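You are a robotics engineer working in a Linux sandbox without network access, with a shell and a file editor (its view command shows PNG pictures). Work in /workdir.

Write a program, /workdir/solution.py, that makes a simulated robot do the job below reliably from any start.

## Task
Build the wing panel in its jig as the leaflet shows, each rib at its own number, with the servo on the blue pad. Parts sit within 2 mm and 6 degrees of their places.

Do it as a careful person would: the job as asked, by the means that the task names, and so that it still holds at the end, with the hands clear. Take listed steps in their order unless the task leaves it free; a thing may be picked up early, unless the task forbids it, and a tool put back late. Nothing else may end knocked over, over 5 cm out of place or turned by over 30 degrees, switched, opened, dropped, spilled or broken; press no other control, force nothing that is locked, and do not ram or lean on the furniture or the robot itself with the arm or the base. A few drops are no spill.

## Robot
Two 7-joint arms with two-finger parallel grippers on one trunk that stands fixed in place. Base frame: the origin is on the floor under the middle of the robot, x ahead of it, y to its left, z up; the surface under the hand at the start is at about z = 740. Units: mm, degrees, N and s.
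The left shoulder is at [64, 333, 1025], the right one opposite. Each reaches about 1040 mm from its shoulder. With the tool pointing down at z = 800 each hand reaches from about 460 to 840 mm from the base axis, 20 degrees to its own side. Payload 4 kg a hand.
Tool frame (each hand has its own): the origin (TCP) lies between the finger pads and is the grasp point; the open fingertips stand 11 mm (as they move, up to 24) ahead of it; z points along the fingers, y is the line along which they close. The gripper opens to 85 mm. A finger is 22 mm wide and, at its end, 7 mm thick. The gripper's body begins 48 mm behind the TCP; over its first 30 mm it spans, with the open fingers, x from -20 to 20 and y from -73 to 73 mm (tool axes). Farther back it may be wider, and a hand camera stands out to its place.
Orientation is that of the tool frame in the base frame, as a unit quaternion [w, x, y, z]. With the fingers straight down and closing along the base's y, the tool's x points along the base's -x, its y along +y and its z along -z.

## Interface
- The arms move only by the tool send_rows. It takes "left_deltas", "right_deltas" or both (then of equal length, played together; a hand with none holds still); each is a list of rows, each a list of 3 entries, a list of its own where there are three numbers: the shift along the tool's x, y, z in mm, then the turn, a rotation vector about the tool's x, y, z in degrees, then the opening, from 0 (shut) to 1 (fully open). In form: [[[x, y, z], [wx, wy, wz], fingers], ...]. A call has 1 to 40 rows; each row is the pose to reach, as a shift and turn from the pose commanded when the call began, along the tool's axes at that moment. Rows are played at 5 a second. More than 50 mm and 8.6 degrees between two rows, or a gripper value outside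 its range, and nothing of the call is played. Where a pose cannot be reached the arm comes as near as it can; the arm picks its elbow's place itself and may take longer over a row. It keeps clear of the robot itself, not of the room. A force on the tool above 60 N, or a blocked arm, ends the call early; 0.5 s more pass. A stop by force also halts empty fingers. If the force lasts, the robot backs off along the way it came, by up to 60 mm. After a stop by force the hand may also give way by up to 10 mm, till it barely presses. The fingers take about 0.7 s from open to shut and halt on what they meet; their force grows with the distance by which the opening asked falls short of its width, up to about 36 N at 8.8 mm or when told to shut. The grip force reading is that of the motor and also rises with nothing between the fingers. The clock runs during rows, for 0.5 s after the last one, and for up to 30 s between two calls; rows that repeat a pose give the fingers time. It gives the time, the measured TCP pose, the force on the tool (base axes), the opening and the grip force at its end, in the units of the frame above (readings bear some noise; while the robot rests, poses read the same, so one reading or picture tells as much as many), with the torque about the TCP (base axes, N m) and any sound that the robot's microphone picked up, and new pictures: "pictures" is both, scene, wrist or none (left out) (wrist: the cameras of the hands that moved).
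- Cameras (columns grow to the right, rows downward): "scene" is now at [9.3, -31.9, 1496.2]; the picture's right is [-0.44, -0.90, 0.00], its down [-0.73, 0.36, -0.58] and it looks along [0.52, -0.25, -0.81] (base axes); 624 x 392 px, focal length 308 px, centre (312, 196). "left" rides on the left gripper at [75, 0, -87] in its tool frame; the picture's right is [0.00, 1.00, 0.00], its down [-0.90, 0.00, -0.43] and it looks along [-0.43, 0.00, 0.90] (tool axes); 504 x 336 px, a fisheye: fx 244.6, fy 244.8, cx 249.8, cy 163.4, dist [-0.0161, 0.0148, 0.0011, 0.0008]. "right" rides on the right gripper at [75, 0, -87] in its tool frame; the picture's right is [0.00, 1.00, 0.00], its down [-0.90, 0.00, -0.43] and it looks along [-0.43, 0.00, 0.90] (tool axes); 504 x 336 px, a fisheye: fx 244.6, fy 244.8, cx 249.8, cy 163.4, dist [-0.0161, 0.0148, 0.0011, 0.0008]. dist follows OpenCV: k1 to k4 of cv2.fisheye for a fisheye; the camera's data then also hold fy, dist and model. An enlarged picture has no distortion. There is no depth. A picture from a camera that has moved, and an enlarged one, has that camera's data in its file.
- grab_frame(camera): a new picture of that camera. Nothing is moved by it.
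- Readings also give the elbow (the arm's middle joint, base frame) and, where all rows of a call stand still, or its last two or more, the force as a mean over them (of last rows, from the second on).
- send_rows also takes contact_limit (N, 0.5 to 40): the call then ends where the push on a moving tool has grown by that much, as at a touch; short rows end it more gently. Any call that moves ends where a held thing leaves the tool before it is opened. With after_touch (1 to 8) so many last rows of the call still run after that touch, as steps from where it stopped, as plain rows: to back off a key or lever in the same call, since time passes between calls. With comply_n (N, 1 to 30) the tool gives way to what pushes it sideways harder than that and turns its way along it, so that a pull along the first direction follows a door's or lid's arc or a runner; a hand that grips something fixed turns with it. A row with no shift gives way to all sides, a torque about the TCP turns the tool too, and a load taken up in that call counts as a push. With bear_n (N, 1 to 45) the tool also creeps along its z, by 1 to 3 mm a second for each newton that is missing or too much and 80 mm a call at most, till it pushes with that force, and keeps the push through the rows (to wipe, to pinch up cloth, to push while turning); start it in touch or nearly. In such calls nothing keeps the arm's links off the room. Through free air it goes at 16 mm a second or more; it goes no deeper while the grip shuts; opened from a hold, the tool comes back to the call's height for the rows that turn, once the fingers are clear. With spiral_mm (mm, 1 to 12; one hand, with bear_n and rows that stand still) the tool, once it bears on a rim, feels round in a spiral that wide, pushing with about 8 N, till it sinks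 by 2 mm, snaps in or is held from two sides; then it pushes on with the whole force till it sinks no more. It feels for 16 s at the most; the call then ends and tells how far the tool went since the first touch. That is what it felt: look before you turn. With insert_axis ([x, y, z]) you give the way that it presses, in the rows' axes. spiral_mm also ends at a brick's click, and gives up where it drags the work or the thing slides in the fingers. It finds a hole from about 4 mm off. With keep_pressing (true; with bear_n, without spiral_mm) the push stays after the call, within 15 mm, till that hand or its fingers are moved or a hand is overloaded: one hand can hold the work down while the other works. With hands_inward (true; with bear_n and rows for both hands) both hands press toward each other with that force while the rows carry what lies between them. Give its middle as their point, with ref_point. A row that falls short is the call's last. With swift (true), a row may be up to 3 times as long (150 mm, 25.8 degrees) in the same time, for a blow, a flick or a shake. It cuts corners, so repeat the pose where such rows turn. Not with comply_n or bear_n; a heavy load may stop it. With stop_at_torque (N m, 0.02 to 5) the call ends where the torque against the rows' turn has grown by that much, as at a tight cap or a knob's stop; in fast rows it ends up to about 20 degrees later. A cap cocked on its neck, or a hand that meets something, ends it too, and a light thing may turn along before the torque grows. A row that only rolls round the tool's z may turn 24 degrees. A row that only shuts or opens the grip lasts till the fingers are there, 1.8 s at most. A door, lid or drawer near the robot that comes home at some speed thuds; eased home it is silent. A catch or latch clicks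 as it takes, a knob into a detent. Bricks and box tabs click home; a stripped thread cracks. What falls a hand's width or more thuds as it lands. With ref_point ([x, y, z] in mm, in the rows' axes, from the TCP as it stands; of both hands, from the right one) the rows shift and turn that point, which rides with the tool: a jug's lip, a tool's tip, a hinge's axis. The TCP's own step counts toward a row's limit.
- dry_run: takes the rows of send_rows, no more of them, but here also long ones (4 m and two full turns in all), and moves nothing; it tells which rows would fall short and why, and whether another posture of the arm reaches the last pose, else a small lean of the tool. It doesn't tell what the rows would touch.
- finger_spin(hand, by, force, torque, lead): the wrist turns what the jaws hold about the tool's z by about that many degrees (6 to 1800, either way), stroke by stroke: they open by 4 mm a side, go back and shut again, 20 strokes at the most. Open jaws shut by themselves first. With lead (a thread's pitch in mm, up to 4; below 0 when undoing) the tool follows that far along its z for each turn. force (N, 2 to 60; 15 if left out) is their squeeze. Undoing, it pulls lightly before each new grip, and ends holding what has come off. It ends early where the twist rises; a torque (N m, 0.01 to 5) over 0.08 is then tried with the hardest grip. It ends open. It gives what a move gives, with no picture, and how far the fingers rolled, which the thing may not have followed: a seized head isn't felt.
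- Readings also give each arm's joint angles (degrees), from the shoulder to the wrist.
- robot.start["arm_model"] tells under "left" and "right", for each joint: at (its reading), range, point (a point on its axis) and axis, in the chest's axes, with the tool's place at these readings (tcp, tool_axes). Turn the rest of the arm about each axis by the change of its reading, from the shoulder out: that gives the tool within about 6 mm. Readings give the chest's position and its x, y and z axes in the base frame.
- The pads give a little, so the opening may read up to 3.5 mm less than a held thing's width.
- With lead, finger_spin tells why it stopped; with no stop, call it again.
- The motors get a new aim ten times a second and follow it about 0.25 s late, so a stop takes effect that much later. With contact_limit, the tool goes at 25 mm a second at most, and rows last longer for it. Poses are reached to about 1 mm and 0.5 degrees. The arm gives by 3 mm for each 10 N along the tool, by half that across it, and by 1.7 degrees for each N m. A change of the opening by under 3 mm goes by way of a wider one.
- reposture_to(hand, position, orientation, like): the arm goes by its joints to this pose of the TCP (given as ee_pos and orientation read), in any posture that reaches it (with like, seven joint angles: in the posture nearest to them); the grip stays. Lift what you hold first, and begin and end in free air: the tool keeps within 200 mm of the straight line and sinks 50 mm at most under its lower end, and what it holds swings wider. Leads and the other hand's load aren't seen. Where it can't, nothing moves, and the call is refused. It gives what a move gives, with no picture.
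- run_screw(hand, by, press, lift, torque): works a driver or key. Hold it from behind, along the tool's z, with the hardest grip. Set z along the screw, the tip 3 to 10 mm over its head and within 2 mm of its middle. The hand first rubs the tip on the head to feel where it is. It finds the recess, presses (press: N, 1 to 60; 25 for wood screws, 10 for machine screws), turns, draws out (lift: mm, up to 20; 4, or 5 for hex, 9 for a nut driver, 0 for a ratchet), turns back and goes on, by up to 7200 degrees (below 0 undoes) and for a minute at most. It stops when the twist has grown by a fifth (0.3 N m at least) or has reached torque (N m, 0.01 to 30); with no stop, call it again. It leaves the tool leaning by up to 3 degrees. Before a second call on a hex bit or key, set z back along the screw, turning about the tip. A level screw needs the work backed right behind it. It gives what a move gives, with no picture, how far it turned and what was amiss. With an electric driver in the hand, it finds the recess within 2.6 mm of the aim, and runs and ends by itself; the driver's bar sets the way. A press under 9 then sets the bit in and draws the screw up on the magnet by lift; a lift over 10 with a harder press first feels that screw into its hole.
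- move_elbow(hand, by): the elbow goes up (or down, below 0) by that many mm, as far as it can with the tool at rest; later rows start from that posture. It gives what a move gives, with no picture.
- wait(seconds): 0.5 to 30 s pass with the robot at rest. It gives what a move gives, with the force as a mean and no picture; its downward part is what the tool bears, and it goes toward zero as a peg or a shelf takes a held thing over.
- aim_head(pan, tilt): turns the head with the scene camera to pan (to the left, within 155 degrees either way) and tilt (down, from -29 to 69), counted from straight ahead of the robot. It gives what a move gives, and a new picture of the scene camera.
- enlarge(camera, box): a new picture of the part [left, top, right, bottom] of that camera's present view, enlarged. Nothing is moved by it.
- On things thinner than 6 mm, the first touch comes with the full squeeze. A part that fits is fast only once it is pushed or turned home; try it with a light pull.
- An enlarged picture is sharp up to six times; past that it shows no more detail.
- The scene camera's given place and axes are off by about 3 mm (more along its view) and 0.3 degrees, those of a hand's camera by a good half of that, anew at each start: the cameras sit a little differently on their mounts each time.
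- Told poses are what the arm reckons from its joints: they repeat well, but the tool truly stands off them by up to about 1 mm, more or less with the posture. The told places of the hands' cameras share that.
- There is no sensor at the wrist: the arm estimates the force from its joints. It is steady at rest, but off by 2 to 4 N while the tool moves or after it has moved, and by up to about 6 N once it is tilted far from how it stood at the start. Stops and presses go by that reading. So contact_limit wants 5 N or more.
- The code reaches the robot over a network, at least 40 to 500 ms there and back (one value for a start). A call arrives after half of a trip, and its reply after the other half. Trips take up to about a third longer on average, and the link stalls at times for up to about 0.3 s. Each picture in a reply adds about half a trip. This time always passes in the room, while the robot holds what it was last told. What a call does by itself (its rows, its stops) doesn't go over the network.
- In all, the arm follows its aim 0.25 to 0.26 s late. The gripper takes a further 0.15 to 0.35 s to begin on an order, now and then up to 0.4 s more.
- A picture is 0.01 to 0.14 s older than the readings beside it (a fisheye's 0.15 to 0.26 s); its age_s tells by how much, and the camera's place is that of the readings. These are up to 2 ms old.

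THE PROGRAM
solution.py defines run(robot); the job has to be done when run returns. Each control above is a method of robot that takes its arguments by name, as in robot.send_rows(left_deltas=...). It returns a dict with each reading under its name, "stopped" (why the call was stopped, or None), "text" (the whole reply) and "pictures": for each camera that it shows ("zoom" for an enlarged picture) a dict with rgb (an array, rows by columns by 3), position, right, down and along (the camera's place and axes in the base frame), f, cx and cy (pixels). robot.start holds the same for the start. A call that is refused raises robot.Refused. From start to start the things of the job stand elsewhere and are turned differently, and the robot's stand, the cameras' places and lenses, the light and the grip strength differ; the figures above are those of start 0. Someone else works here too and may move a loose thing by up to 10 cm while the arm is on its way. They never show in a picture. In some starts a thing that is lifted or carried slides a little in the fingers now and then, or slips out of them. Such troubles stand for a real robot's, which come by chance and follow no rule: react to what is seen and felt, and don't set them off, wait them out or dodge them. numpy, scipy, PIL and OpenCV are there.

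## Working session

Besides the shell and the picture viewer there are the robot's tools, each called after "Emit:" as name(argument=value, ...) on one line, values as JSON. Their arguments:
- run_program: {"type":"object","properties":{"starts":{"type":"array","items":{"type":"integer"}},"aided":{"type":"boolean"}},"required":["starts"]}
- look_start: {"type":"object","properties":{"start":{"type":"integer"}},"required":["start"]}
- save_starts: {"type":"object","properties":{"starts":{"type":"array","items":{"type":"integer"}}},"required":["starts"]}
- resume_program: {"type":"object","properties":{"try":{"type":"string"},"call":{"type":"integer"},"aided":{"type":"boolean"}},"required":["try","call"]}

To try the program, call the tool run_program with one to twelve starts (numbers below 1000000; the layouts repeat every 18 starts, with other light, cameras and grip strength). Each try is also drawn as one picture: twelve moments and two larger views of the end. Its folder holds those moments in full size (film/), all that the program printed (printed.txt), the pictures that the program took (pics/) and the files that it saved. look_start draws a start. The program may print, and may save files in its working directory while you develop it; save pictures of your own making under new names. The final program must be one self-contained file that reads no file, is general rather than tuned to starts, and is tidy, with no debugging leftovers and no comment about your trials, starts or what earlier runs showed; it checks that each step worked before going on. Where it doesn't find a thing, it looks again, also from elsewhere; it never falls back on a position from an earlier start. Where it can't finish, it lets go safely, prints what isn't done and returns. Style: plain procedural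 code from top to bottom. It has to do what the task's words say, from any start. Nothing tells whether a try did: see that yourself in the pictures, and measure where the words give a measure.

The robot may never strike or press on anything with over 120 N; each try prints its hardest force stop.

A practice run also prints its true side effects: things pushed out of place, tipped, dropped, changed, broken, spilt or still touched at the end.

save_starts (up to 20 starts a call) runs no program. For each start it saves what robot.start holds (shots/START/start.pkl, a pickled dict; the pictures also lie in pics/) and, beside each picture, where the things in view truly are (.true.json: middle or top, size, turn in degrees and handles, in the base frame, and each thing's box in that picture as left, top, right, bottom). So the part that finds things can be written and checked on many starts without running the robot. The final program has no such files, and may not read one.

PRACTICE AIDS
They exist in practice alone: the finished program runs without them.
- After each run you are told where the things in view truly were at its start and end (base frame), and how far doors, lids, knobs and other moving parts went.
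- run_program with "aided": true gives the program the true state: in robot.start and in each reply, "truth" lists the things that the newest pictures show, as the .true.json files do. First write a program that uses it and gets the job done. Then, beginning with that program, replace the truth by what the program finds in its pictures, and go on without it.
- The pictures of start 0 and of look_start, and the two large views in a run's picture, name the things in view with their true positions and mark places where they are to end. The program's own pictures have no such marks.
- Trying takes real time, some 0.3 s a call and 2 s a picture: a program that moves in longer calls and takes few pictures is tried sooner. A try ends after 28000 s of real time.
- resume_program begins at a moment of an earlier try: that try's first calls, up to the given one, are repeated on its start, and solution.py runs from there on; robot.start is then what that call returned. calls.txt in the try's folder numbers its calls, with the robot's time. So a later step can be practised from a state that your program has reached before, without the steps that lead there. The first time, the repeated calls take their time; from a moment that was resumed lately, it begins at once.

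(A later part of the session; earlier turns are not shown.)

```bash
cd /workdir && cat src/k_run.py && cat dev/t_sec.py && cat dev/off.py
```

```text
# ---------------------------------------------------------------- what is in the way

def lies_on(other, part):
    offsets = core_of(other)[:, None] - core_of(part)
    crossing = length(offsets[..., :2]) < 4
    return crossing.any() and offsets[crossing][:, 2].mean() > 1.5


def uppermost(cell, part):
    """The part itself if it can be lifted, or else the top one of those that lie on it."""
    for _ in cell['parts']:
        part = next((other for other in placed(cell, [part])[:0:-1] if lies_on(other, part)), part)
    return part


def intruder(cell, part):
    """A later part that lies across this one's place."""
    later = cell['parts'][[other is part for other in cell['parts']].index(True) + 1:]
    goal = cell['jig']['pose'] @ part['place']
    return next((other for other in later if other['pose'] is not None and gap_between(part, goal, other) < 4), None)


def neighbour(cell, part):
    """The nearest part that could be in the way of the fingers."""
    gaps = [(gap_between(part, part['pose'], other) + 15 * seated(cell, other), other)
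            for other in placed(cell, [part])[1:]]
    return min(gaps + [(40, None)], key=lambda pair: pair[0])[1]


def pair_of(cell, part, other):
    """Two loose strips as one thing, if they lie so close along each other that no finger goes between them."""
    if other is None or seated(cell, other) or min(part['size'][0], other['size'][0]) < SPAN:
        return None
    pose = line_pose((part['pose'][:3, 3] + other['pose'][:3, 3]) / 2, part['pose'][:3, 0])
    solids = [dict(strip['solids'][0], pose=inverse(pose) @ strip['pose']) for strip in (part, other)]
    pair, handles = body('pair', solids), [edge_points(solid, 2)[:, 0] for solid in solids]
    sizes = np.array([np.ptp(handle[np.abs(handle[:, 0]) < 11], axis=0) for handle in handles])
    if np.any(pair['size'] > (SPAN + 60, sizes[:, 1].sum() + 16, sizes[:, 2].max() + 4)):
        return None
    return dict(part, kind='pair', strips=[part, other], pose=pose, solids=solids, edges=pair['edges'],
                handle=np.concatenate(handles), width=sizes[:, 1].sum())


def plan_shove(cell, part):
    """Where the shut fingers start and how far they go, to push the part along its length to where it can be taken."""
    obstacles, own = obstacle_points(placed(cell, [part])), apply(part['pose'], part['handle'])
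    floor = own[:, 2].min()
    walls = cKDTree(obstacles[obstacles[:, 2] > floor + 1, :2])
    for distance, end in product((45, 75, 105, 135), (-1, 1)):
        way = -end * distance * unit(part['pose'][:3, 0] * (1, 1, 0))
        pose, swept = shift(way) @ part['pose'], own + np.linspace(0, 1, 9)[:, None, None] * way
        if walls.query(swept[..., :2])[0].min() < min(2, walls.query(own[:, :2])[0].min() - 2):
            continue
        x, y, _ = own[end * part['handle'][:, 0] > part['size'][0] / 2 - 1].mean(0)
        tools = [shift(x, y, floor + fingertip(0)) @ yaw(bearing(way)) @ shift(-20, side, 0) @ pointing(heading)
                 for side in (0, 4, -4, 8, -8, 10, -10) for heading in (90, -90)]
        for tool in tools:
            path = [shift(t * (way + 13 * unit(way))) @ raised(tool, 1) for t in np.linspace(0, 1, 9)]
            if all(reachable(cell, 'right', step) and clearance(cell, step, 0, obstacles)[0] > 1 for step in path):
                if apart(part, pose, resting(cell, part, pose)) < 4 and plan_grasp(cell, dict(part, pose=pose, strips=[part])):
                    return tool, way
                break
    return None


def shove(cell, part):
    """Push a part that lies along a wall, too near it for the fingers, out into the open."""
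    plan = plan_shove(cell, part)
    if plan is not None and travel(cell, raised(plan[0], 24), 0):
        tool, way = plan
        creep(cell, 'right', raised(tool, -6), limit=6)
        move(cell, 'right', raised(cell['right']['aim'], 0.5))
        creep(cell, 'right', shift(way + 13 * unit(way)) @ cell['right']['aim'])
        move(cell, 'right', shift(30 * UP - 5 * unit(way)) @ cell['right']['aim'], step=15)
        part['pose'] = shift(way) @ part['pose']


# ---------------------------------------------------------------- the job

TRIES = 10


def make_cell(robot):
    parts = make_parts()
    cell = dict(robot=robot, reply=robot.start, jig=make_jig(parts), parts=parts)
    for hand in ('left', 'right'):
        shoulder = np.add(robot.start['arm_model'][hand]['point'][1], robot.start['chest position'])
        cell[hand] = dict(aim=told_pose(robot.start, hand), opening=85.0, shoulder=shoulder, mount=np.eye(4))
    return cell


def survey(cell):
    """See which parts are on their rests; the others count as lost."""
    jig, views = cell['jig']['pose'], []
    for x, y, slant in ((10, 320, (0, 0.4)), (10, 320, (0, -0.3)), (20, -320, (0, 0.3)), (20, -320, (0, -0.4))):
        views += look(cell, apply(jig, [x, y, 0]), slant, jig[:3, 0])
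    for part in cell['parts']:
        part['last'] = part['pose'] = jig @ part['rack']
    for part in cell['parts']:
        if (part['kind'] == 'servo' or not confirm(cell, part, views, 1.0)
                or length(part['pose'][:3, 3] - part['last'][:3, 3]) > 3.5):
            part['pose'] = None


def inspect(cell):
    """Look the jig and the wing over; what has shifted is measured anew or counts as lost."""
    jig, before = cell['jig'], cell['jig']['pose']
    travel(cell, before @ camera_at([70, 0, 250], 0, 12), 85)
    found = fit(jig, before, spread((5, 5, 0.5), (0.1, 0.1, 1)), [snap(cell, 'right')], placed(cell)[1:])
    if found['share'] > 0.5:
        jig['pose'] = found['pose']
    else:
        find_jig(cell)
    moved = inverse(before) @ jig['pose']
    moved = shift(*moved[:2, 3], 0) @ yaw(bearing(moved[:3, 0]))
    jig['pose'] = before @ moved if length(moved[:2, 3]) + 4 * length(turn_of(moved)) > 3 else before
    for part in placed(cell)[1:]:
        part['pose'] = jig['pose'] @ inverse(before) @ part['pose']
    look_round(cell, (30, 0))


def locate(cell, part):
    """Make sure that the part is still where it was, and measure it from two sides.
    Its height is only right if both views are anchored to the jig, or neither."""
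    pose = part['pose']
    across = unit(np.cross(pose[:3, 0], UP))[:2]
    views = [view for side in (-0.35, 0.35) for view in look(cell, pose[:3, 3], side * across, pose[:3, 0], 190)]
    if not all('plain' in view for view in views):
        views = [view.get('plain', view) for view in views]
    if not confirm(cell, part, views):
        forget(part)
        raise Setback('it has moved')
    part['sought'].clear()


def fetch(cell, part):
    """Take the part, or else move what has to be moved before it; gives the one that is now held."""
    first = uppermost(cell, intruder(cell, part) or part)
    for _ in range(2):
        if first is not part:
            locate(cell, first)
        grasp, other = plan_grasp(cell, first), neighbour(cell, first)
        pair = pair_of(cell, first, other) if grasp is None or grasp['cost'] > UNFIT else None
        both = None if pair is None else plan_grasp(cell, pair)
        if both is not None:
            forget(first)
            forget(other)
            first, grasp = pair, both
        if grasp is not None:
            pick(cell, first, grasp)
            return first
        first = uppermost(cell, other or first)
    shove(cell, part)
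    forget(part)
    raise Setback('there is no room for the fingers')


def advance(cell, part):
    """Set the part in its place, or else do what has to come before that."""
    park_left(cell)
    locate(cell, part)
    if seated(cell, part):
        return
    held = fetch(cell, part)
    if held is part and min((part['grip'] @ alike)[2, 2] for alike in part['alike']) > -0.5:
        if part['kind'] == 'servo':
            return stand_up(cell, part)
        turn_over(cell, part)
    if not (held is part and seat(cell, part)):
        park_left(cell)
        put_aside(cell, held, part)


def free_hands(cell):
    """Lay down whatever the hands still hold."""
    if holding(cell, 'left'):
        lay_down(cell, 'left')
    park_left(cell)
    for part in cell['parts']:
        if part['grip'] is not None:
            try:
                put_aside(cell, part)
            except Setback:
                part['grip'] = None
    if holding(cell, 'right'):
        lay_down(cell, 'right')


def build(cell):
    """Find what is lost and work on the first part that is not in its place, until a last
    look shows them all there or the tries are used up."""
    tries, searches, setbacks, troubled, inspected = Counter(), Counter(), 0, False, False
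    while setbacks < 3 * TRIES:
        lost = next((part for part in cell['parts'] if part['pose'] is None and searches[part['name']] < TRIES), None)
        part = next((part for part in cell['parts'] if not seated(cell, part)), None)
        try:
            if troubled or (part is None and not inspected):
                troubled, inspected = False, True
                free_hands(cell)
                inspect(cell)
            elif lost is not None:
                searches[lost['name']] += 1 if search(cell, lost) else TRIES / 2
            elif part is None or part['pose'] is None or tries[part['name']] == TRIES:
                return
            else:
                tries[part['name']] += 1
                inspected = False
                advance(cell, part)
        except (Setback, cell['robot'].Refused) as trouble:
            print(f"{part['name'] if part else 'last look'}: {trouble}")
            setbacks, troubled = setbacks + 1, True


def run(robot):
    cell = make_cell(robot)
    try:
        park_left(cell)
        if find_jig(cell) and calibrate(cell):
            survey(cell)
            build(cell)
            free_hands(cell)
            travel(cell, cell['jig']['pose'] @ shift(0, -150, 220) @ pointing(0), 85)
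        else:
            print('The jig was not found.')
    except robot.Refused as refusal:
        print(refusal)
    missing = [part['name'] for part in cell['parts'] if not seated(cell, part)]
    print('Not done, out of place: ' + ', '.join(missing) if missing else 'The wing panel is built.')
exec(open('/workdir/dev/off.py').read())
import re
def sections(run):
    L=open('/workdir/runs/%s/log.txt'%run).read().split('\n'); n=None
    for l in L:
        m=re.search(r'view (\d+) left zoom',l)
        if m: n=int(m.group(1))
        if 'SECTION' in l: yield n, 'leading edge' if 'leading' in l else 'trailing edge', float(l.split()[0])
if __name__=='__main__':
    ims=[]
    for s,which in ((107,(0,1,2,3)),(99,(0,1,2,3,4)),(102,(1,2,3))):
        S=list(sections('027_start%d'%s))
        for i in which:
            v=load_view('027_start%d'%s,S[i][0]); ims.append(cv2.resize(bgr(v,'%d %s %d'%(s,S[i][1][:4],S[i][2])),(378,378),interpolation=cv2.INTER_AREA))
    grid_save(ims,4)
import sys, glob, pickle, json, time
sys.path.insert(0,'/workdir/dev')
for f in sorted(glob.glob('/workdir/src/[a-z]_*.py')): exec(compile(open(f).read(), f, 'exec'))
from tools import hstack, vstack
np.set_printoptions(precision=2, suppress=True, linewidth=200)
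def lv(f):
    p=pickle.load(open(f+'.pkl','rb')); v=make_view(p,p['state']); v['state']=p['state']; v['name']=f; return v
def draw(view, items, others=(), scale=2, crop=None):
    im=cv2.resize(view['image'][:,:,::-1].clip(0,255).astype(np.uint8),None,fx=scale,fy=scale,interpolation=cv2.INTER_CUBIC)
    for thing,pose,col in items:
        e,o=visible_edges(view,thing,pose,[t for t in others if t is not thing])
        for (u,v),k in zip(project(view,e[:,0])*scale-.5,o):
            cv2.circle(im,(int(u*16),int(v*16)),16 if k else 10,col if k else (255,255,255),-1,cv2.LINE_AA,4)
    if crop is not None: im=im[int(crop[1]*scale):int(crop[3]*scale),int(crop[0]*scale):int(crop[2]*scale)]
    return im
def draw_hands(view,scale=2):
    im=cv2.resize(view['image'][:,:,::-1].clip(0,255).astype(np.uint8),None,fx=scale,fy=scale,interpolation=cv2.INTER_CUBIC)
    im=np.clip(im*1.6,0,255).astype(np.uint8)
    for h in view['hands']:
        for s in h['solids']:
            P=apply(h['pose'],edge_points(s,1.0)[:,0]); P=P[(P-view['pose'][:3,3])@view['pose'][:3,2]>5]
            for u,v in project(view,P)*scale:
                if 0<u<2000 and 0<v<2000: cv2.circle(im,(int(u),int(v)),1,(0,255,0),-1)
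    return im
def ortho(view,T,ur,vr,res,axes=(0,2),w=0,grid=5,lab=10,gain=1.0):
    us=np.arange(ur[0],ur[1],1/res); vs=np.arange(vr[1],vr[0],-1/res)
    P=np.zeros((len(vs),len(us),3))+w; P[...,axes[0]]=us[None]; P[...,axes[1]]=vs[:,None]
    im=cv2.remap(view['image'],(project(view,apply(T,P))-.5).astype(np.float32),None,cv2.INTER_CUBIC)
    out=np.clip(im[:,:,::-1]*gain,0,255).astype(np.uint8).copy()
    if grid:
        for u in np.arange(np.ceil(ur[0]/grid)*grid,ur[1],grid):
            for v in np.arange(np.ceil(vr[0]/grid)*grid,vr[1],grid):
                cv2.drawMarker(out,(int(round((u-ur[0])*res)),int(round((vr[1]-v)*res))),(255,255,0),cv2.MARKER_CROSS,3,1)
        for u in np.arange(np.ceil(ur[0]/lab)*lab,ur[1],lab): cv2.putText(out,'%d'%u,(int((u-ur[0])*res)-8,11),0,.4,(255,0,0),1)
        for v in np.arange(np.ceil(vr[0]/lab)*lab,vr[1],lab): cv2.putText(out,'%d'%v,(0,int((vr[1]-v)*res)+4),0,.4,(255,0,0),1)
    return out
def grid_save(ims,cols,f='/workdir/v/m.png'):
    cv2.imwrite(f,vstack([hstack(ims[i:i+cols]) for i in range(0,len(ims),cols)]))
def diff(A,B):
    D=inverse(B)@A; return np.r_[A[:3,3]-B[:3,3],B[:3,:3]@turn_of(D)]
def load_view(run,n):
    p=pickle.load(open('/workdir/runs/%s/v%03d.pkl'%(run,n),'rb')); v=make_view(p,p['state']); v['pose']=p['fixed']; v['state']=p['state']; v['jig']=p['jig']; v['poses']=p['poses']; v['hand']=p['hand']; v['id']=n; return v
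def bgr(v,label=None):
    im=v['image'][:,:,::-1].clip(0,255).astype(np.uint8).copy()
    cv2.putText(im,str(label if label is not None else v.get('id','')),(3,14),0,.5,(0,255,255),1); return im
def off_cell(jig=None,poses=None):
    parts=make_parts(); cell=dict(jig=make_jig(parts),parts=parts); cell['jig']['pose']=jig
    for h,sg in(('left',1),('right',-1)): cell[h]=dict(shoulder=np.array([62,334*sg,1025.]),mount=np.eye(4),opening=85.)
    for p in cell['parts']: p['pose']=(poses or {}).get(p['name'])
    return cell
def P(cell,name): return [p for p in cell['parts'] if p['name']==name][0]
```

```bash
cd /workdir && cat src/a_head.py src/b_shapes.py src/c_fit.py
```

```text
"""Builds the wing panel in its jig.

The right hand fetches and sets the parts; the left hand's camera watches from the side.
Every pose is measured by fitting the edges of a model of the thing to the pictures.
Poses are 4 x 4 matrices in the base frame; lengths are in mm and angles in degrees.
"""
from collections import Counter
from functools import partial
from itertools import product

import cv2
import numpy as np
from scipy.ndimage import gaussian_filter1d
from scipy.optimize import least_squares
from scipy.spatial import cKDTree
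from scipy.spatial.transform import Rotation

RANDOM = np.random.default_rng(0)
UP = np.array([0.0, 0.0, 1.0])
CORNERS = np.indices((2, 2, 2)).reshape(3, -1).T


# ---------------------------------------------------------------- poses

def shift(x, y=None, z=None):
    pose = np.eye(4)
    pose[:3, 3] = x if y is None else (x, y, z)
    return pose


def spin(vector):
    pose = np.eye(4)
    pose[:3, :3] = Rotation.from_rotvec(np.array(vector, float), degrees=True).as_matrix()
    return pose


def roll(angle):
    return spin([angle, 0, 0])


def pitch(angle):
    return spin([0, angle, 0])


def yaw(angle):
    return spin([0, 0, angle])


def inverse(pose):
    return np.linalg.inv(pose)


def apply(pose, points):
    return np.asarray(points, float) @ pose[:3, :3].T + pose[:3, 3]


def turn_of(pose):
    return Rotation.from_matrix(pose[:3, :3]).as_rotvec(degrees=True)


def nudge(step, pivot):
    """The motion that turns about pivot by step[3:] and then shifts by step[:3]."""
    return shift(pivot + step[:3]) @ spin(step[3:]) @ shift(-pivot)


def length(vectors):
    return np.linalg.norm(vectors, axis=-1)


def unit(vectors):
    return vectors / (length(vectors)[..., None] + 1e-12)


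def wrap(angle):
    return (angle + 180) % 360 - 180


def bearing(vector):
    return np.degrees(np.arctan2(vector[..., 1], vector[..., 0]))


def raised(pose, height):
    return shift(0, 0, height) @ pose


def line_pose(middle, way):
    """The pose at middle with its x axis along way and its y axis level."""
    return shift(middle) @ yaw(bearing(way)) @ pitch(-np.degrees(np.arcsin(unit(way)[2])))


def level_line(pose):
    return line_pose(pose[:3, 3], pose[:3, 0])


def roll_of(pose):
    return np.degrees(np.arctan2(pose[2, 1], pose[2, 2]))


def spread(shifts, turns, pose=np.eye(4)):
    """Covariance of a pose that is unsure by so much along and about the axes of pose."""
    axes = np.kron(np.eye(2), pose[:3, :3])
    return axes @ np.diag(np.r_[np.ones(3) * shifts, np.ones(3) * turns] ** 2) @ axes.T


# ---------------------------------------------------------------- shapes

def prism(outline, axis, low, high, pose=np.eye(4)):
    """A solid: an outline in two of the axes, drawn out from low to high along the third."""
    outline = np.array(outline, np.float32)
    if cv2.contourArea(outline, True) < 0:
        outline = outline[::-1]
    corner = outline.min(0)
    size = np.ceil(np.ptp(outline, axis=0) * 4).astype(int) + 1
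    filled = np.zeros(size[::-1], np.uint8)
    cv2.fillPoly(filled, [np.round((outline - corner) * 4).astype(np.int32)], 1)
    return dict(outline=outline.astype(float), axis=axis, pose=pose, filled=filled,
                low=np.insert(corner, axis, low), high=np.insert(outline.max(0), axis, high))


def block(x, y, z, pose=np.eye(4)):
    """A solid box between the pairs of limits x, y and z."""
    low, high = np.sort([x, y, z], axis=1).T.astype(float)
    outline = np.array([[low[0], low[1]], [high[0], low[1]], [high[0], high[1]], [low[0], high[1]]])
    return dict(outline=outline, axis=2, pose=pose, filled=None, low=low, high=high)


def edge_points(solid, spacing):
    """Rows of point, way along the edge and the normals of the two faces that meet there."""
    axis, outline = solid['axis'], solid['outline']
    ends = solid['low'][axis], solid['high'][axis]
    sides = np.roll(outline, -1, 0) - outline
    normals = np.insert(unit(sides[:, ::-1] * [1, -1]), axis, 0, 1)
    edges = []
    for i, (corner, side) in enumerate(zip(outline, sides)):
        for end, sign in zip(ends, (-1, 1)):
            edges.append((np.insert(corner, axis, end), np.insert(side, axis, 0),
                          normals[i], sign * np.eye(3)[axis]))
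        if normals[i - 1] @ np.insert(side, axis, 0) < 0:
            edges.append((np.insert(corner, axis, ends[0]), (ends[1] - ends[0]) * np.eye(3)[axis],
                          normals[i - 1], normals[i]))
    rows = []
    for start, way, first, second in edges:
        count = max(2, round(length(way) / spacing)) if length(way) > 2.4 else 0
        rows += [[start + way * (i + 1) / (count + 1), way / (count + 1), first, second] for i in range(count)]
    rows = np.array(rows) @ solid['pose'][:3, :3].T
    rows[:, 0] += solid['pose'][:3, 3]
    return rows


def within(solid, points):
    """Whether points, given in the solid's own axes, lie inside its outline."""
    if solid['filled'] is None:
        return np.ones(points.shape[:-1], bool)
    cells = np.round(np.delete(points - solid['low'], solid['axis'], -1) * 4).astype(int)
    cells = np.clip(cells, 0, np.array(solid['filled'].shape[::-1]) - 1)
    return solid['filled'][cells[..., 1], cells[..., 0]] > 0


def core_points(solid):
    """Points along the middle of a solid."""
    size = solid['high'] - solid['low']
    counts = np.maximum(1, np.round(size / 5)).astype(int)
    steps = [low + (np.arange(n) + 0.5) * extent / n for low, extent, n in zip(solid['low'], size, counts)]
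    points = np.stack(np.meshgrid(*steps), -1).reshape(-1, 3)
    inner = [within(solid, points + offset) for offset in np.r_[np.eye(3), -np.eye(3)]]
    return apply(solid['pose'], points[np.all(inner, 0)])


def body(name, solids, spacing=4.0, **more):
    edges = np.concatenate([edge_points(solid, spacing) for solid in solids])
    size = np.ptp(edges[:, 0], axis=0)
    return dict(name=name, solids=solids, edges=edges, size=size, pose=None, **more)


def notch(middle, width, rim, floor, chamfer=0.8):
    """The outline of a notch with a lead-in, from left to right."""
    lead = rim + np.sign(floor - rim) * min(2.0, abs(floor - rim) / 2)
    half = [(-width / 2 - chamfer, rim), (-width / 2, lead), (-width / 2, floor)]
    return [(middle + x, z) for x, z in half + [(-x, z) for x, z in half[::-1]]]


# ---------------------------------------------------------------- the kit, as drawn
# Jig axes: the origin is on the board where station 5 crosses the dark comb; x runs along
# the ribs towards their tails and y towards station 1. A part's origin is the middle of
# its bounding box, with x along it and z up as it sits in the jig.

SPAN = 344.0
STATIONS = 152.0 - 38.0 * np.arange(9)
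SEAT, MAT, TABLE = 10.0, -18.0, -27.0
NOSE = -42.0
RED_LINE, LEADING_LINE, TRAILING_LINE = 52.0, -46.45, 113.85
SWEEP = np.degrees(np.arctan2(6, 38))
PAD = shift(26.5, 19, 13)
STAND = shift(-130, 100, MAT)
RIB_RACK = {3: (102, 265), 1: (102, 305), 4: (102, 345), 2: (102, 385),
            8: (-82, 245), 6: (-82, 285), 9: (-82, 325), 5: (-82, 365), 7: (-82, 405)}
BOARD = block((-74.6, 174.6), (-194.5, 194.5), (MAT, 0))
GROUND = [BOARD, block((-160, 200), (-440, 440), (TABLE, MAT)), block((-200, 500), (-1000, 450), (-100, TABLE))]
KEEP_OUT = np.array([[(232, -300, TABLE), (-45, 478, TABLE)], [(600, 370, 260), (600, 900, 110)]])
END_FOR_END = [np.eye(4), yaw(180)]
ANY_SIDE_UP = [turn @ roll(angle) for turn in END_FOR_END for angle in (0, 90, 180, 270)]


def make_part(name, kind, colour, solids, place, rack, alike=(np.eye(4),)):
    """place and rack are the poses of the middle of the part's underside, in jig axes."""
    part = body(name, solids, kind=kind, colour=colour, alike=alike)
    half = shift(0, 0, part['size'][2] / 2)
    part.update(place=place @ half, rack=rack @ half, core=core_points(solids[0]),
                handle=edge_points(solids[0], 2)[:, 0], faces=[{}], bite=11.0,
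                grip=None, strayed=False, tried=[], sought=[])
    return part


def make_strip(name, kind, colour, section, line, floor, rack_y, alike=(np.eye(4),), sweep=0.0):
    section = np.array(section, float)
    solid = prism(section - (section.min(0) + section.max(0)) / 2, 0, -SPAN / 2, SPAN / 2)
    return make_part(name, kind, colour, [solid], shift(line, 0, floor) @ yaw(90 - sweep),
                     shift(20, rack_y, -6), alike)


def make_square(name, colour, side, line, floor, rack_y):
    section = [(0, 0), (side, 0), (side, side), (0, side)]
    return make_strip(name, 'top', colour, section, line, floor, rack_y, ANY_SIDE_UP)


def make_comb(name, colour, width, height, depth, line, rack_y):
    top = [point for y in STATIONS[::-1] for point in notch(y, 3.6, height, height - depth)]
    outline = [(-SPAN / 2, 0), (-SPAN / 2, height)] + top + [(SPAN / 2, height), (SPAN / 2, 0)]
    solid = prism(np.array(outline) - [0, height / 2], 1, -width / 2, width / 2)
    return make_part(name, 'comb', colour, [solid], shift(line, 0, SEAT) @ yaw(90),
                     shift(20, rack_y, -6), END_FOR_END)


def make_rib(number):
    chord = 176.0 - 6 * number
    top = [(0, 9), (3, 11.6), (7, 14.2), (11.5, 16.2), (16.2, 17.8), (17, 14), (21.4, 14), (22.2, 19.1), (30, 20.5)]
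    top += notch(42, 5.5, 21, 16) + [(55, 20.8)] + notch(66, 4.5, 20.2, 16)
    tail = [(62 + t * (chord - 62), 20.4 - 15.4 * t ** 1.47) for t in (0.3, 0.5, 0.75, 1)] + [(chord, 0)]
    bottom = [(0, 0)] + notch(42, 5.5, 0, 6) + notch(94, 3.5, 0, 4.5)
    solid = prism(np.array(top + tail + bottom[::-1]) - [chord / 2, 10.5], 1, -1.5, 1.5)
    return make_part(f'rib {number}', 'rib', 'ply', [solid], shift(NOSE + chord / 2, STATIONS[number - 1], SEAT),
                     shift(*RIB_RACK[number], -10))


def make_servo():
    """A tray with the servo's body on it. What shows, and what the fingers take, is the body,
    or else the tray if the servo lies on its back."""
    tray, case = block((-16.7, 16.7), (-23.1, 23.1), (-6, -3)), block((-10.7, 10.7), (-8.1, 8.1), (-3, 6))
    servo = make_part('servo', 'servo', 'teal', [tray, case], PAD @ yaw(90), STAND @ shift(0, 0, 8), END_FOR_END)
    faces = [dict(colour=colour, side=roll(angle), core=core_points(solid), handle=edge_points(solid, 2)[:, 0])
             for solid, colour, angle in ((case, 'teal', 0), (tray, 'balsa', 180))]
    return dict(servo, faces=faces, bite=6.0, **faces[0])


def make_parts():
    """The parts in the order of the leaflet."""
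    leading = [(-4, 0), (2.5, 0), (4, 3.5), (2, 7), (-4, 9)]
    trailing = [(-9, 0), (9, 0), (9, 5), (-9, 2)]
    return [make_comb('dark comb', 'walnut', 5, 13, 7, 0, -263),
            make_comb('red comb', 'red', 3, 9, 4.5, RED_LINE, -292),
            make_strip('leading edge', 'edge', 'balsa', leading, LEADING_LINE, SEAT, -232),
            make_strip('trailing edge', 'edge', 'balsa', trailing, TRAILING_LINE, SEAT, -328, sweep=SWEEP),
            *[make_rib(number) for number in range(1, 10)],
            make_servo(),
            make_square('carbon spar', 'carbon', 5, 0, SEAT + 16, -364),
            make_square('front stringer', 'spruce', 4, NOSE + 19.2, SEAT + 14, -393),
            make_square('rear stringer', 'spruce', 4, NOSE + 66, SEAT + 16, -422)]


def make_holders():
    """The orange holders as blocks, their outer edges and their middles."""
    blocks, corners, middles = [], [], []
    for line, width, top, sweep in ((LEADING_LINE, 8, 15, 0), (0, 5, 17, 0), (RED_LINE, 3, 16, 0),
                                    (TRAILING_LINE, 18, 15, SWEEP)):
        for end in (0, 180):
            pose = shift(line, 0, 0) @ yaw(end - sweep)
            outer, inner = width / 2 + 3.7, width / 2 + 1.2
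            blocks += [block((-outer, outer), (160, 175.7), (0, SEAT), pose),
                       block((-outer, outer), (173.2, 175.7), (SEAT, top), pose),
                       block((inner, outer), (160, 173.2), (SEAT, top), pose),
                       block((-inner, -outer), (160, 173.2), (SEAT, top), pose)]
            edges = edge_points(block((-outer, outer), (160, 175.7), (0, top), pose), 4)
            x, y, z = apply(inverse(pose), edges[:, 0]).T
            corners.append(edges[(z > 0.1) & ((y > 160.1) | (np.abs(x) > outer - 0.1))])
            middles.append(apply(pose, [0, 168, top]))
    return blocks, corners, middles


def make_rests(parts):
    """The little blocks on the mat on which the parts are laid out, with and without their lips."""
    rests, floors = [], []
    for part in parts:
        span, width, height = part['size']
        x, y, floor = part['rack'][:3, 3] - (0, 0, height / 2)
        spots, half, lip = {'servo': ([0], (10, 12), 0),
                            'rib': ([30 - span / 2, 108 - span / 2], (5.5, 6.2), 5)
                            }.get(part['kind'], ([-135, 135], (5.5, width / 2 + 4.7), 3))
        for spot in spots:
            sides = (x + spot - half[0], x + spot + half[0]), (y - half[1], y + half[1])
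            rests.append(block(*sides, (MAT, floor + lip)))
            floors.append(block(*sides, (MAT, floor)))
    return rests, floors


def make_jig(parts):
    """The board with its printed station lines, the holders, the pad and the rests."""
    rim = edge_points(BOARD, 8)
    lines = [[(x, y, 0), (3, 0, 0), UP, UP] for y in STATIONS for x in np.arange(-38, 101 + y * 6 / 38, 8)]
    holders, corners, middles = make_holders()
    pad = block((-18, 18), (-12, 12), (-PAD[2, 3], 0), PAD)
    rests, floors = make_rests(parts)
    jig = body('jig', [BOARD, pad] + holders + rests, holders=middles, floors=floors + GROUND,
               core=core_points(pad))
    mat = edge_points(GROUND[1], 4)[:, 0]
    sides = [block((x, x), (-194.5, 194.5), (MAT, 0)) for x in (-74.6, 174.6)]
    sides += [block((-74.6, 174.6), (y, y), (MAT, 0)) for y in (-194.5, 194.5)]
    jig.update(posts=np.concatenate([jig['edges'][:, 0], mat[mat[:, 2] > MAT - 0.1] - 2 * UP]),
               masks=sides + jig['solids'][1:],
               edges=np.concatenate([rim[rim[:, 0, 2] > -0.1], np.array(lines, float)] + corners))
    return jig

# ---------------------------------------------------------------- pictures and edge fitting

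def project(view, points):
    local = (points - view['pose'][:3, 3]) @ view['pose'][:3, :3]
    radius = length(local[..., :2]) + 1e-9
    if view['dist'] is None:
        scale = 1 / np.maximum(local[..., 2], 1e-3)
    else:
        angle = np.arctan2(radius, local[..., 2])
        scale = angle * np.polyval(np.r_[view['dist'][::-1], 1], angle ** 2) / radius
    return view['centre'] + view['focal'] * local[..., :2] * scale[..., None]


def in_picture(view, pixels, border=3):
    size = np.array(view['image'].shape[1::-1])
    inside = np.all((pixels > border) & (pixels < size - border), -1)
    return inside if view['dist'] is None else inside & (length(pixels - view['centre']) < 245)


def sample(image, pixels):
    count = pixels.size // 2
    grid = np.resize(np.r_[pixels.ravel() - 0.5, 0, 0].astype(np.float32), (count // 512 + 1, 512, 2))
    values = cv2.remap(image, grid, None, cv2.INTER_LINEAR, borderMode=cv2.BORDER_REPLICATE)
    return values.reshape(-1, *image.shape[2:])[:count].reshape(pixels.shape[:-1] + image.shape[2:])


def hidden(eye, points, things, margin=0.0):
    """Whether a solid of the things, grown by margin, stands between the eye and each point."""
    covered = np.zeros(len(points), bool)
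    for thing in things:
        for solid in thing['solids']:
            back = inverse(thing['pose'] @ solid['pose'])
            start = apply(back, eye)
            ways = apply(back, points) - start + 1e-9
            cuts = (np.array([solid['low'] - margin, solid['high'] + margin])[:, None] - start) / ways
            enter = cuts.min(0).max(1)
            leave = np.minimum(cuts.max(0).min(1), 1 - (0.3 + margin) / length(ways))
            hit = np.nonzero((enter > 0) & (leave > enter) & ~covered)[0]
            depths = enter[hit, None] + (leave - enter)[hit, None] * np.linspace(0, 1, 6)
            covered[hit] = within(solid, start + depths[..., None] * ways[hit, None]).any(1)
    return covered


def visible_edges(view, thing, pose, others):
    """The edge points of the thing that show in the view."""
    edges = thing['edges'] @ pose[:3, :3].T
    edges[:, 0] += pose[:3, 3]
    eye = view['pose'][:3, 3]
    sight = unit(eye - edges[:, 0])
    facing = np.einsum('nij,nj->ni', edges[:, 2:], sight)
    bend = np.sum(edges[:, 2] * edges[:, 3], 1)
    outline = (facing.max(1) > 0) & (facing.min(1) <= 0)
    crease = (facing.min(1) > 0.1) & (bend < 0.5)
    end_on = np.abs(np.sum(unit(edges[:, 1]) * sight, 1)) > 0.97
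    keep = (outline | crease | (bend > 0.99999)) & ~end_on & in_picture(view, project(view, edges[:, 0]))
    keep &= sight @ view['pose'][:3, 2] < -0.2
    edges, outline = edges[keep], outline[keep]
    lifted = edges[:, 0] + 0.4 * unit(edges[:, 2] + edges[:, 3])
    keep = ~hidden(eye, lifted, [dict(thing, pose=pose)]) & ~hidden(eye, lifted, view['hands'], 1.5)
    keep &= ~hidden(eye, lifted, others)
    return edges[keep], outline[keep]


def edge_evidence(view, thing, pose, others, pivot, doubt):
    """For each visible edge point: how a pose step moves it across its edge in the picture,
    and the offsets and strengths of the picture's edges near it."""
    edges, outline = visible_edges(view, thing, pose, others)
    if len(edges) == 0:
        return np.zeros((0, 6)), np.zeros((0, 5)), np.zeros((0, 5)), np.zeros(0, bool)
    points = edges[:, 0]
    pixels = project(view, points)
    slopes = np.stack([project(view, points + 0.1 * axis) - pixels for axis in np.eye(3)], -1) * 10
    along = np.einsum('nij,nj->ni', slopes, edges[:, 1])
    across = unit(along[:, ::-1] * [1, -1])
    gain = np.einsum('ni,nij->nj', across, slopes)
    outward = np.where(np.sum(gain * (edges[:, 2] + edges[:, 3]), 1) < 0, -1, 1)[:, None]
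    across, gain = across * outward, gain * outward
    rates = np.c_[gain, np.radians(np.cross(points - pivot, gain))]
    reach = np.clip(2.5 * np.sqrt(np.sum(rates @ doubt * rates, 1)) + 2, 4, 30)
    offsets = np.arange(-reach.max() - 2, reach.max() + 2, 0.5)
    taps = unit(along) * np.minimum(0.6 * length(along), 1.5)[:, None]
    line = pixels[:, None] + offsets[:, None] * across[:, None]
    colours = sum(sample(view['image'], line + tap * taps[:, None]) for tap in (-1, 0, 1)) / 3
    level = gaussian_filter1d(colours.mean(2), 4, 1) + 25
    strength = length(gaussian_filter1d(colours, 1.3, 1, order=1)) / level
    printed = np.sum(edges[:, 2] * edges[:, 3], 1) > 0.99999
    strength[printed] = 12 * gaussian_filter1d(colours[printed].mean(2), 2.2, 1, order=2) / level[printed]
    before, at, after = strength[:, :-2], strength[:, 1:-1], strength[:, 2:]
    peaks = (at > before) & (at >= after) & (at > 0) & (np.abs(offsets[1:-1]) < reach[:, None])
    peaks &= in_picture(view, line[:, 1:-1], 2)
    weights = np.where(peaks, at ** 2 / (at ** 2 + 0.035 ** 2), 0)
    places = offsets[1:-1] + 0.25 * (before - after) / np.minimum(before - 2 * at + after, -1e-9)
    best = np.argsort(-weights, 1)[:, :5]
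    weights = np.take_along_axis(weights, best, 1) * np.where(outline | printed, 1, 0.5)[:, None]
    return rates, np.take_along_axis(np.clip(places, -99, 99), best, 1), weights, outline | printed


def best_step(rates, places, weights, doubt, centre, search, tries):
    """The pose step that lays the most edge points on edges, from many trial steps at once."""
    stiffness = np.linalg.inv(doubt)
    steps = RANDOM.multivariate_normal(np.zeros(6), search, tries)
    steps[0] = 0
    products = (rates[:, :, None] * rates[:, None, :]).reshape(-1, 36)
    for blur in (3.0, 2.4, 1.9, 1.5, 1.2, 1.0, 0.8, 0.7, 0.6, 0.6)[(0 if tries > 1 else 4):]:
        closeness = weights * np.exp(-0.5 * ((places - (steps @ rates.T)[..., None]) / blur) ** 2)
        total = closeness.sum(2)
        trust = total / (total + 0.25) / (blur ** 2 + 1)
        aims = (closeness * places).sum(2) / (total + 1e-9)
        normal = (trust @ products).reshape(-1, 6, 6) + stiffness
        steps = np.linalg.solve(normal, ((trust * aims) @ rates + stiffness @ centre)[..., None])[..., 0]
    matches = (weights * np.exp(-0.5 * ((places - (steps @ rates.T)[..., None]) / 0.9) ** 2)).max(2)
    best = np.argmax(matches.sum(1) - np.sum((steps - centre) @ stiffness * (steps - centre), 1))
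    return steps[best], matches[best], np.linalg.inv(normal[best])


def reduced(view, pose, doubt):
    """The view at a scale that suits how unsure the pose is."""
    sharpness = view['focal'][0] / length(pose[:3, 3] - view['pose'][:3, 3])
    factor = 2 ** int(np.log2(max(1, sharpness * max(0.45, np.sqrt(np.trace(doubt[:3, :3]) / 3) / 4))))
    if factor > 1 and factor not in view:
        image = cv2.resize(view['image'], None, fx=1 / factor, fy=1 / factor, interpolation=cv2.INTER_AREA)
        view[factor] = dict(image=image, focal=view['focal'] / factor, centre=view['centre'] / factor)
    return {**view, **view.get(factor, {})}


def fit(thing, guess, doubt, views, others, pivot=None, tries=60):
    """Fit the thing's edges to the views. Gives the pose, the share of its outline that was
    found and the covariance that is left."""
    pivot = guess[:3, 3] if pivot is None else pivot
    total, result = np.zeros(6), dict(pose=guess, share=0.0, count=0, doubt=doubt)
    wide = np.trace(doubt[:3, :3]) > 20
    for narrowing, count in ((1, tries), (12, 12), (100, 1)) if wide else ((1, tries), (25, 1)):
        search = doubt / narrowing
        found = [edge_evidence(reduced(view, guess, search), thing, result['pose'], others, pivot + total[:3], search)
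                 for view in views]
        rates, places, weights, outline = (np.concatenate(column) for column in zip(*found))
        if outline.sum() < 8:
            return dict(result, share=0.0, count=0)
        step, matches, left = best_step(rates, places, weights, doubt, -total, search, count)
        result = dict(pose=nudge(step, pivot + total[:3]) @ result['pose'], share=matches[outline].mean(),
                      count=outline.sum(), doubt=left)
        total += step
    return result
```

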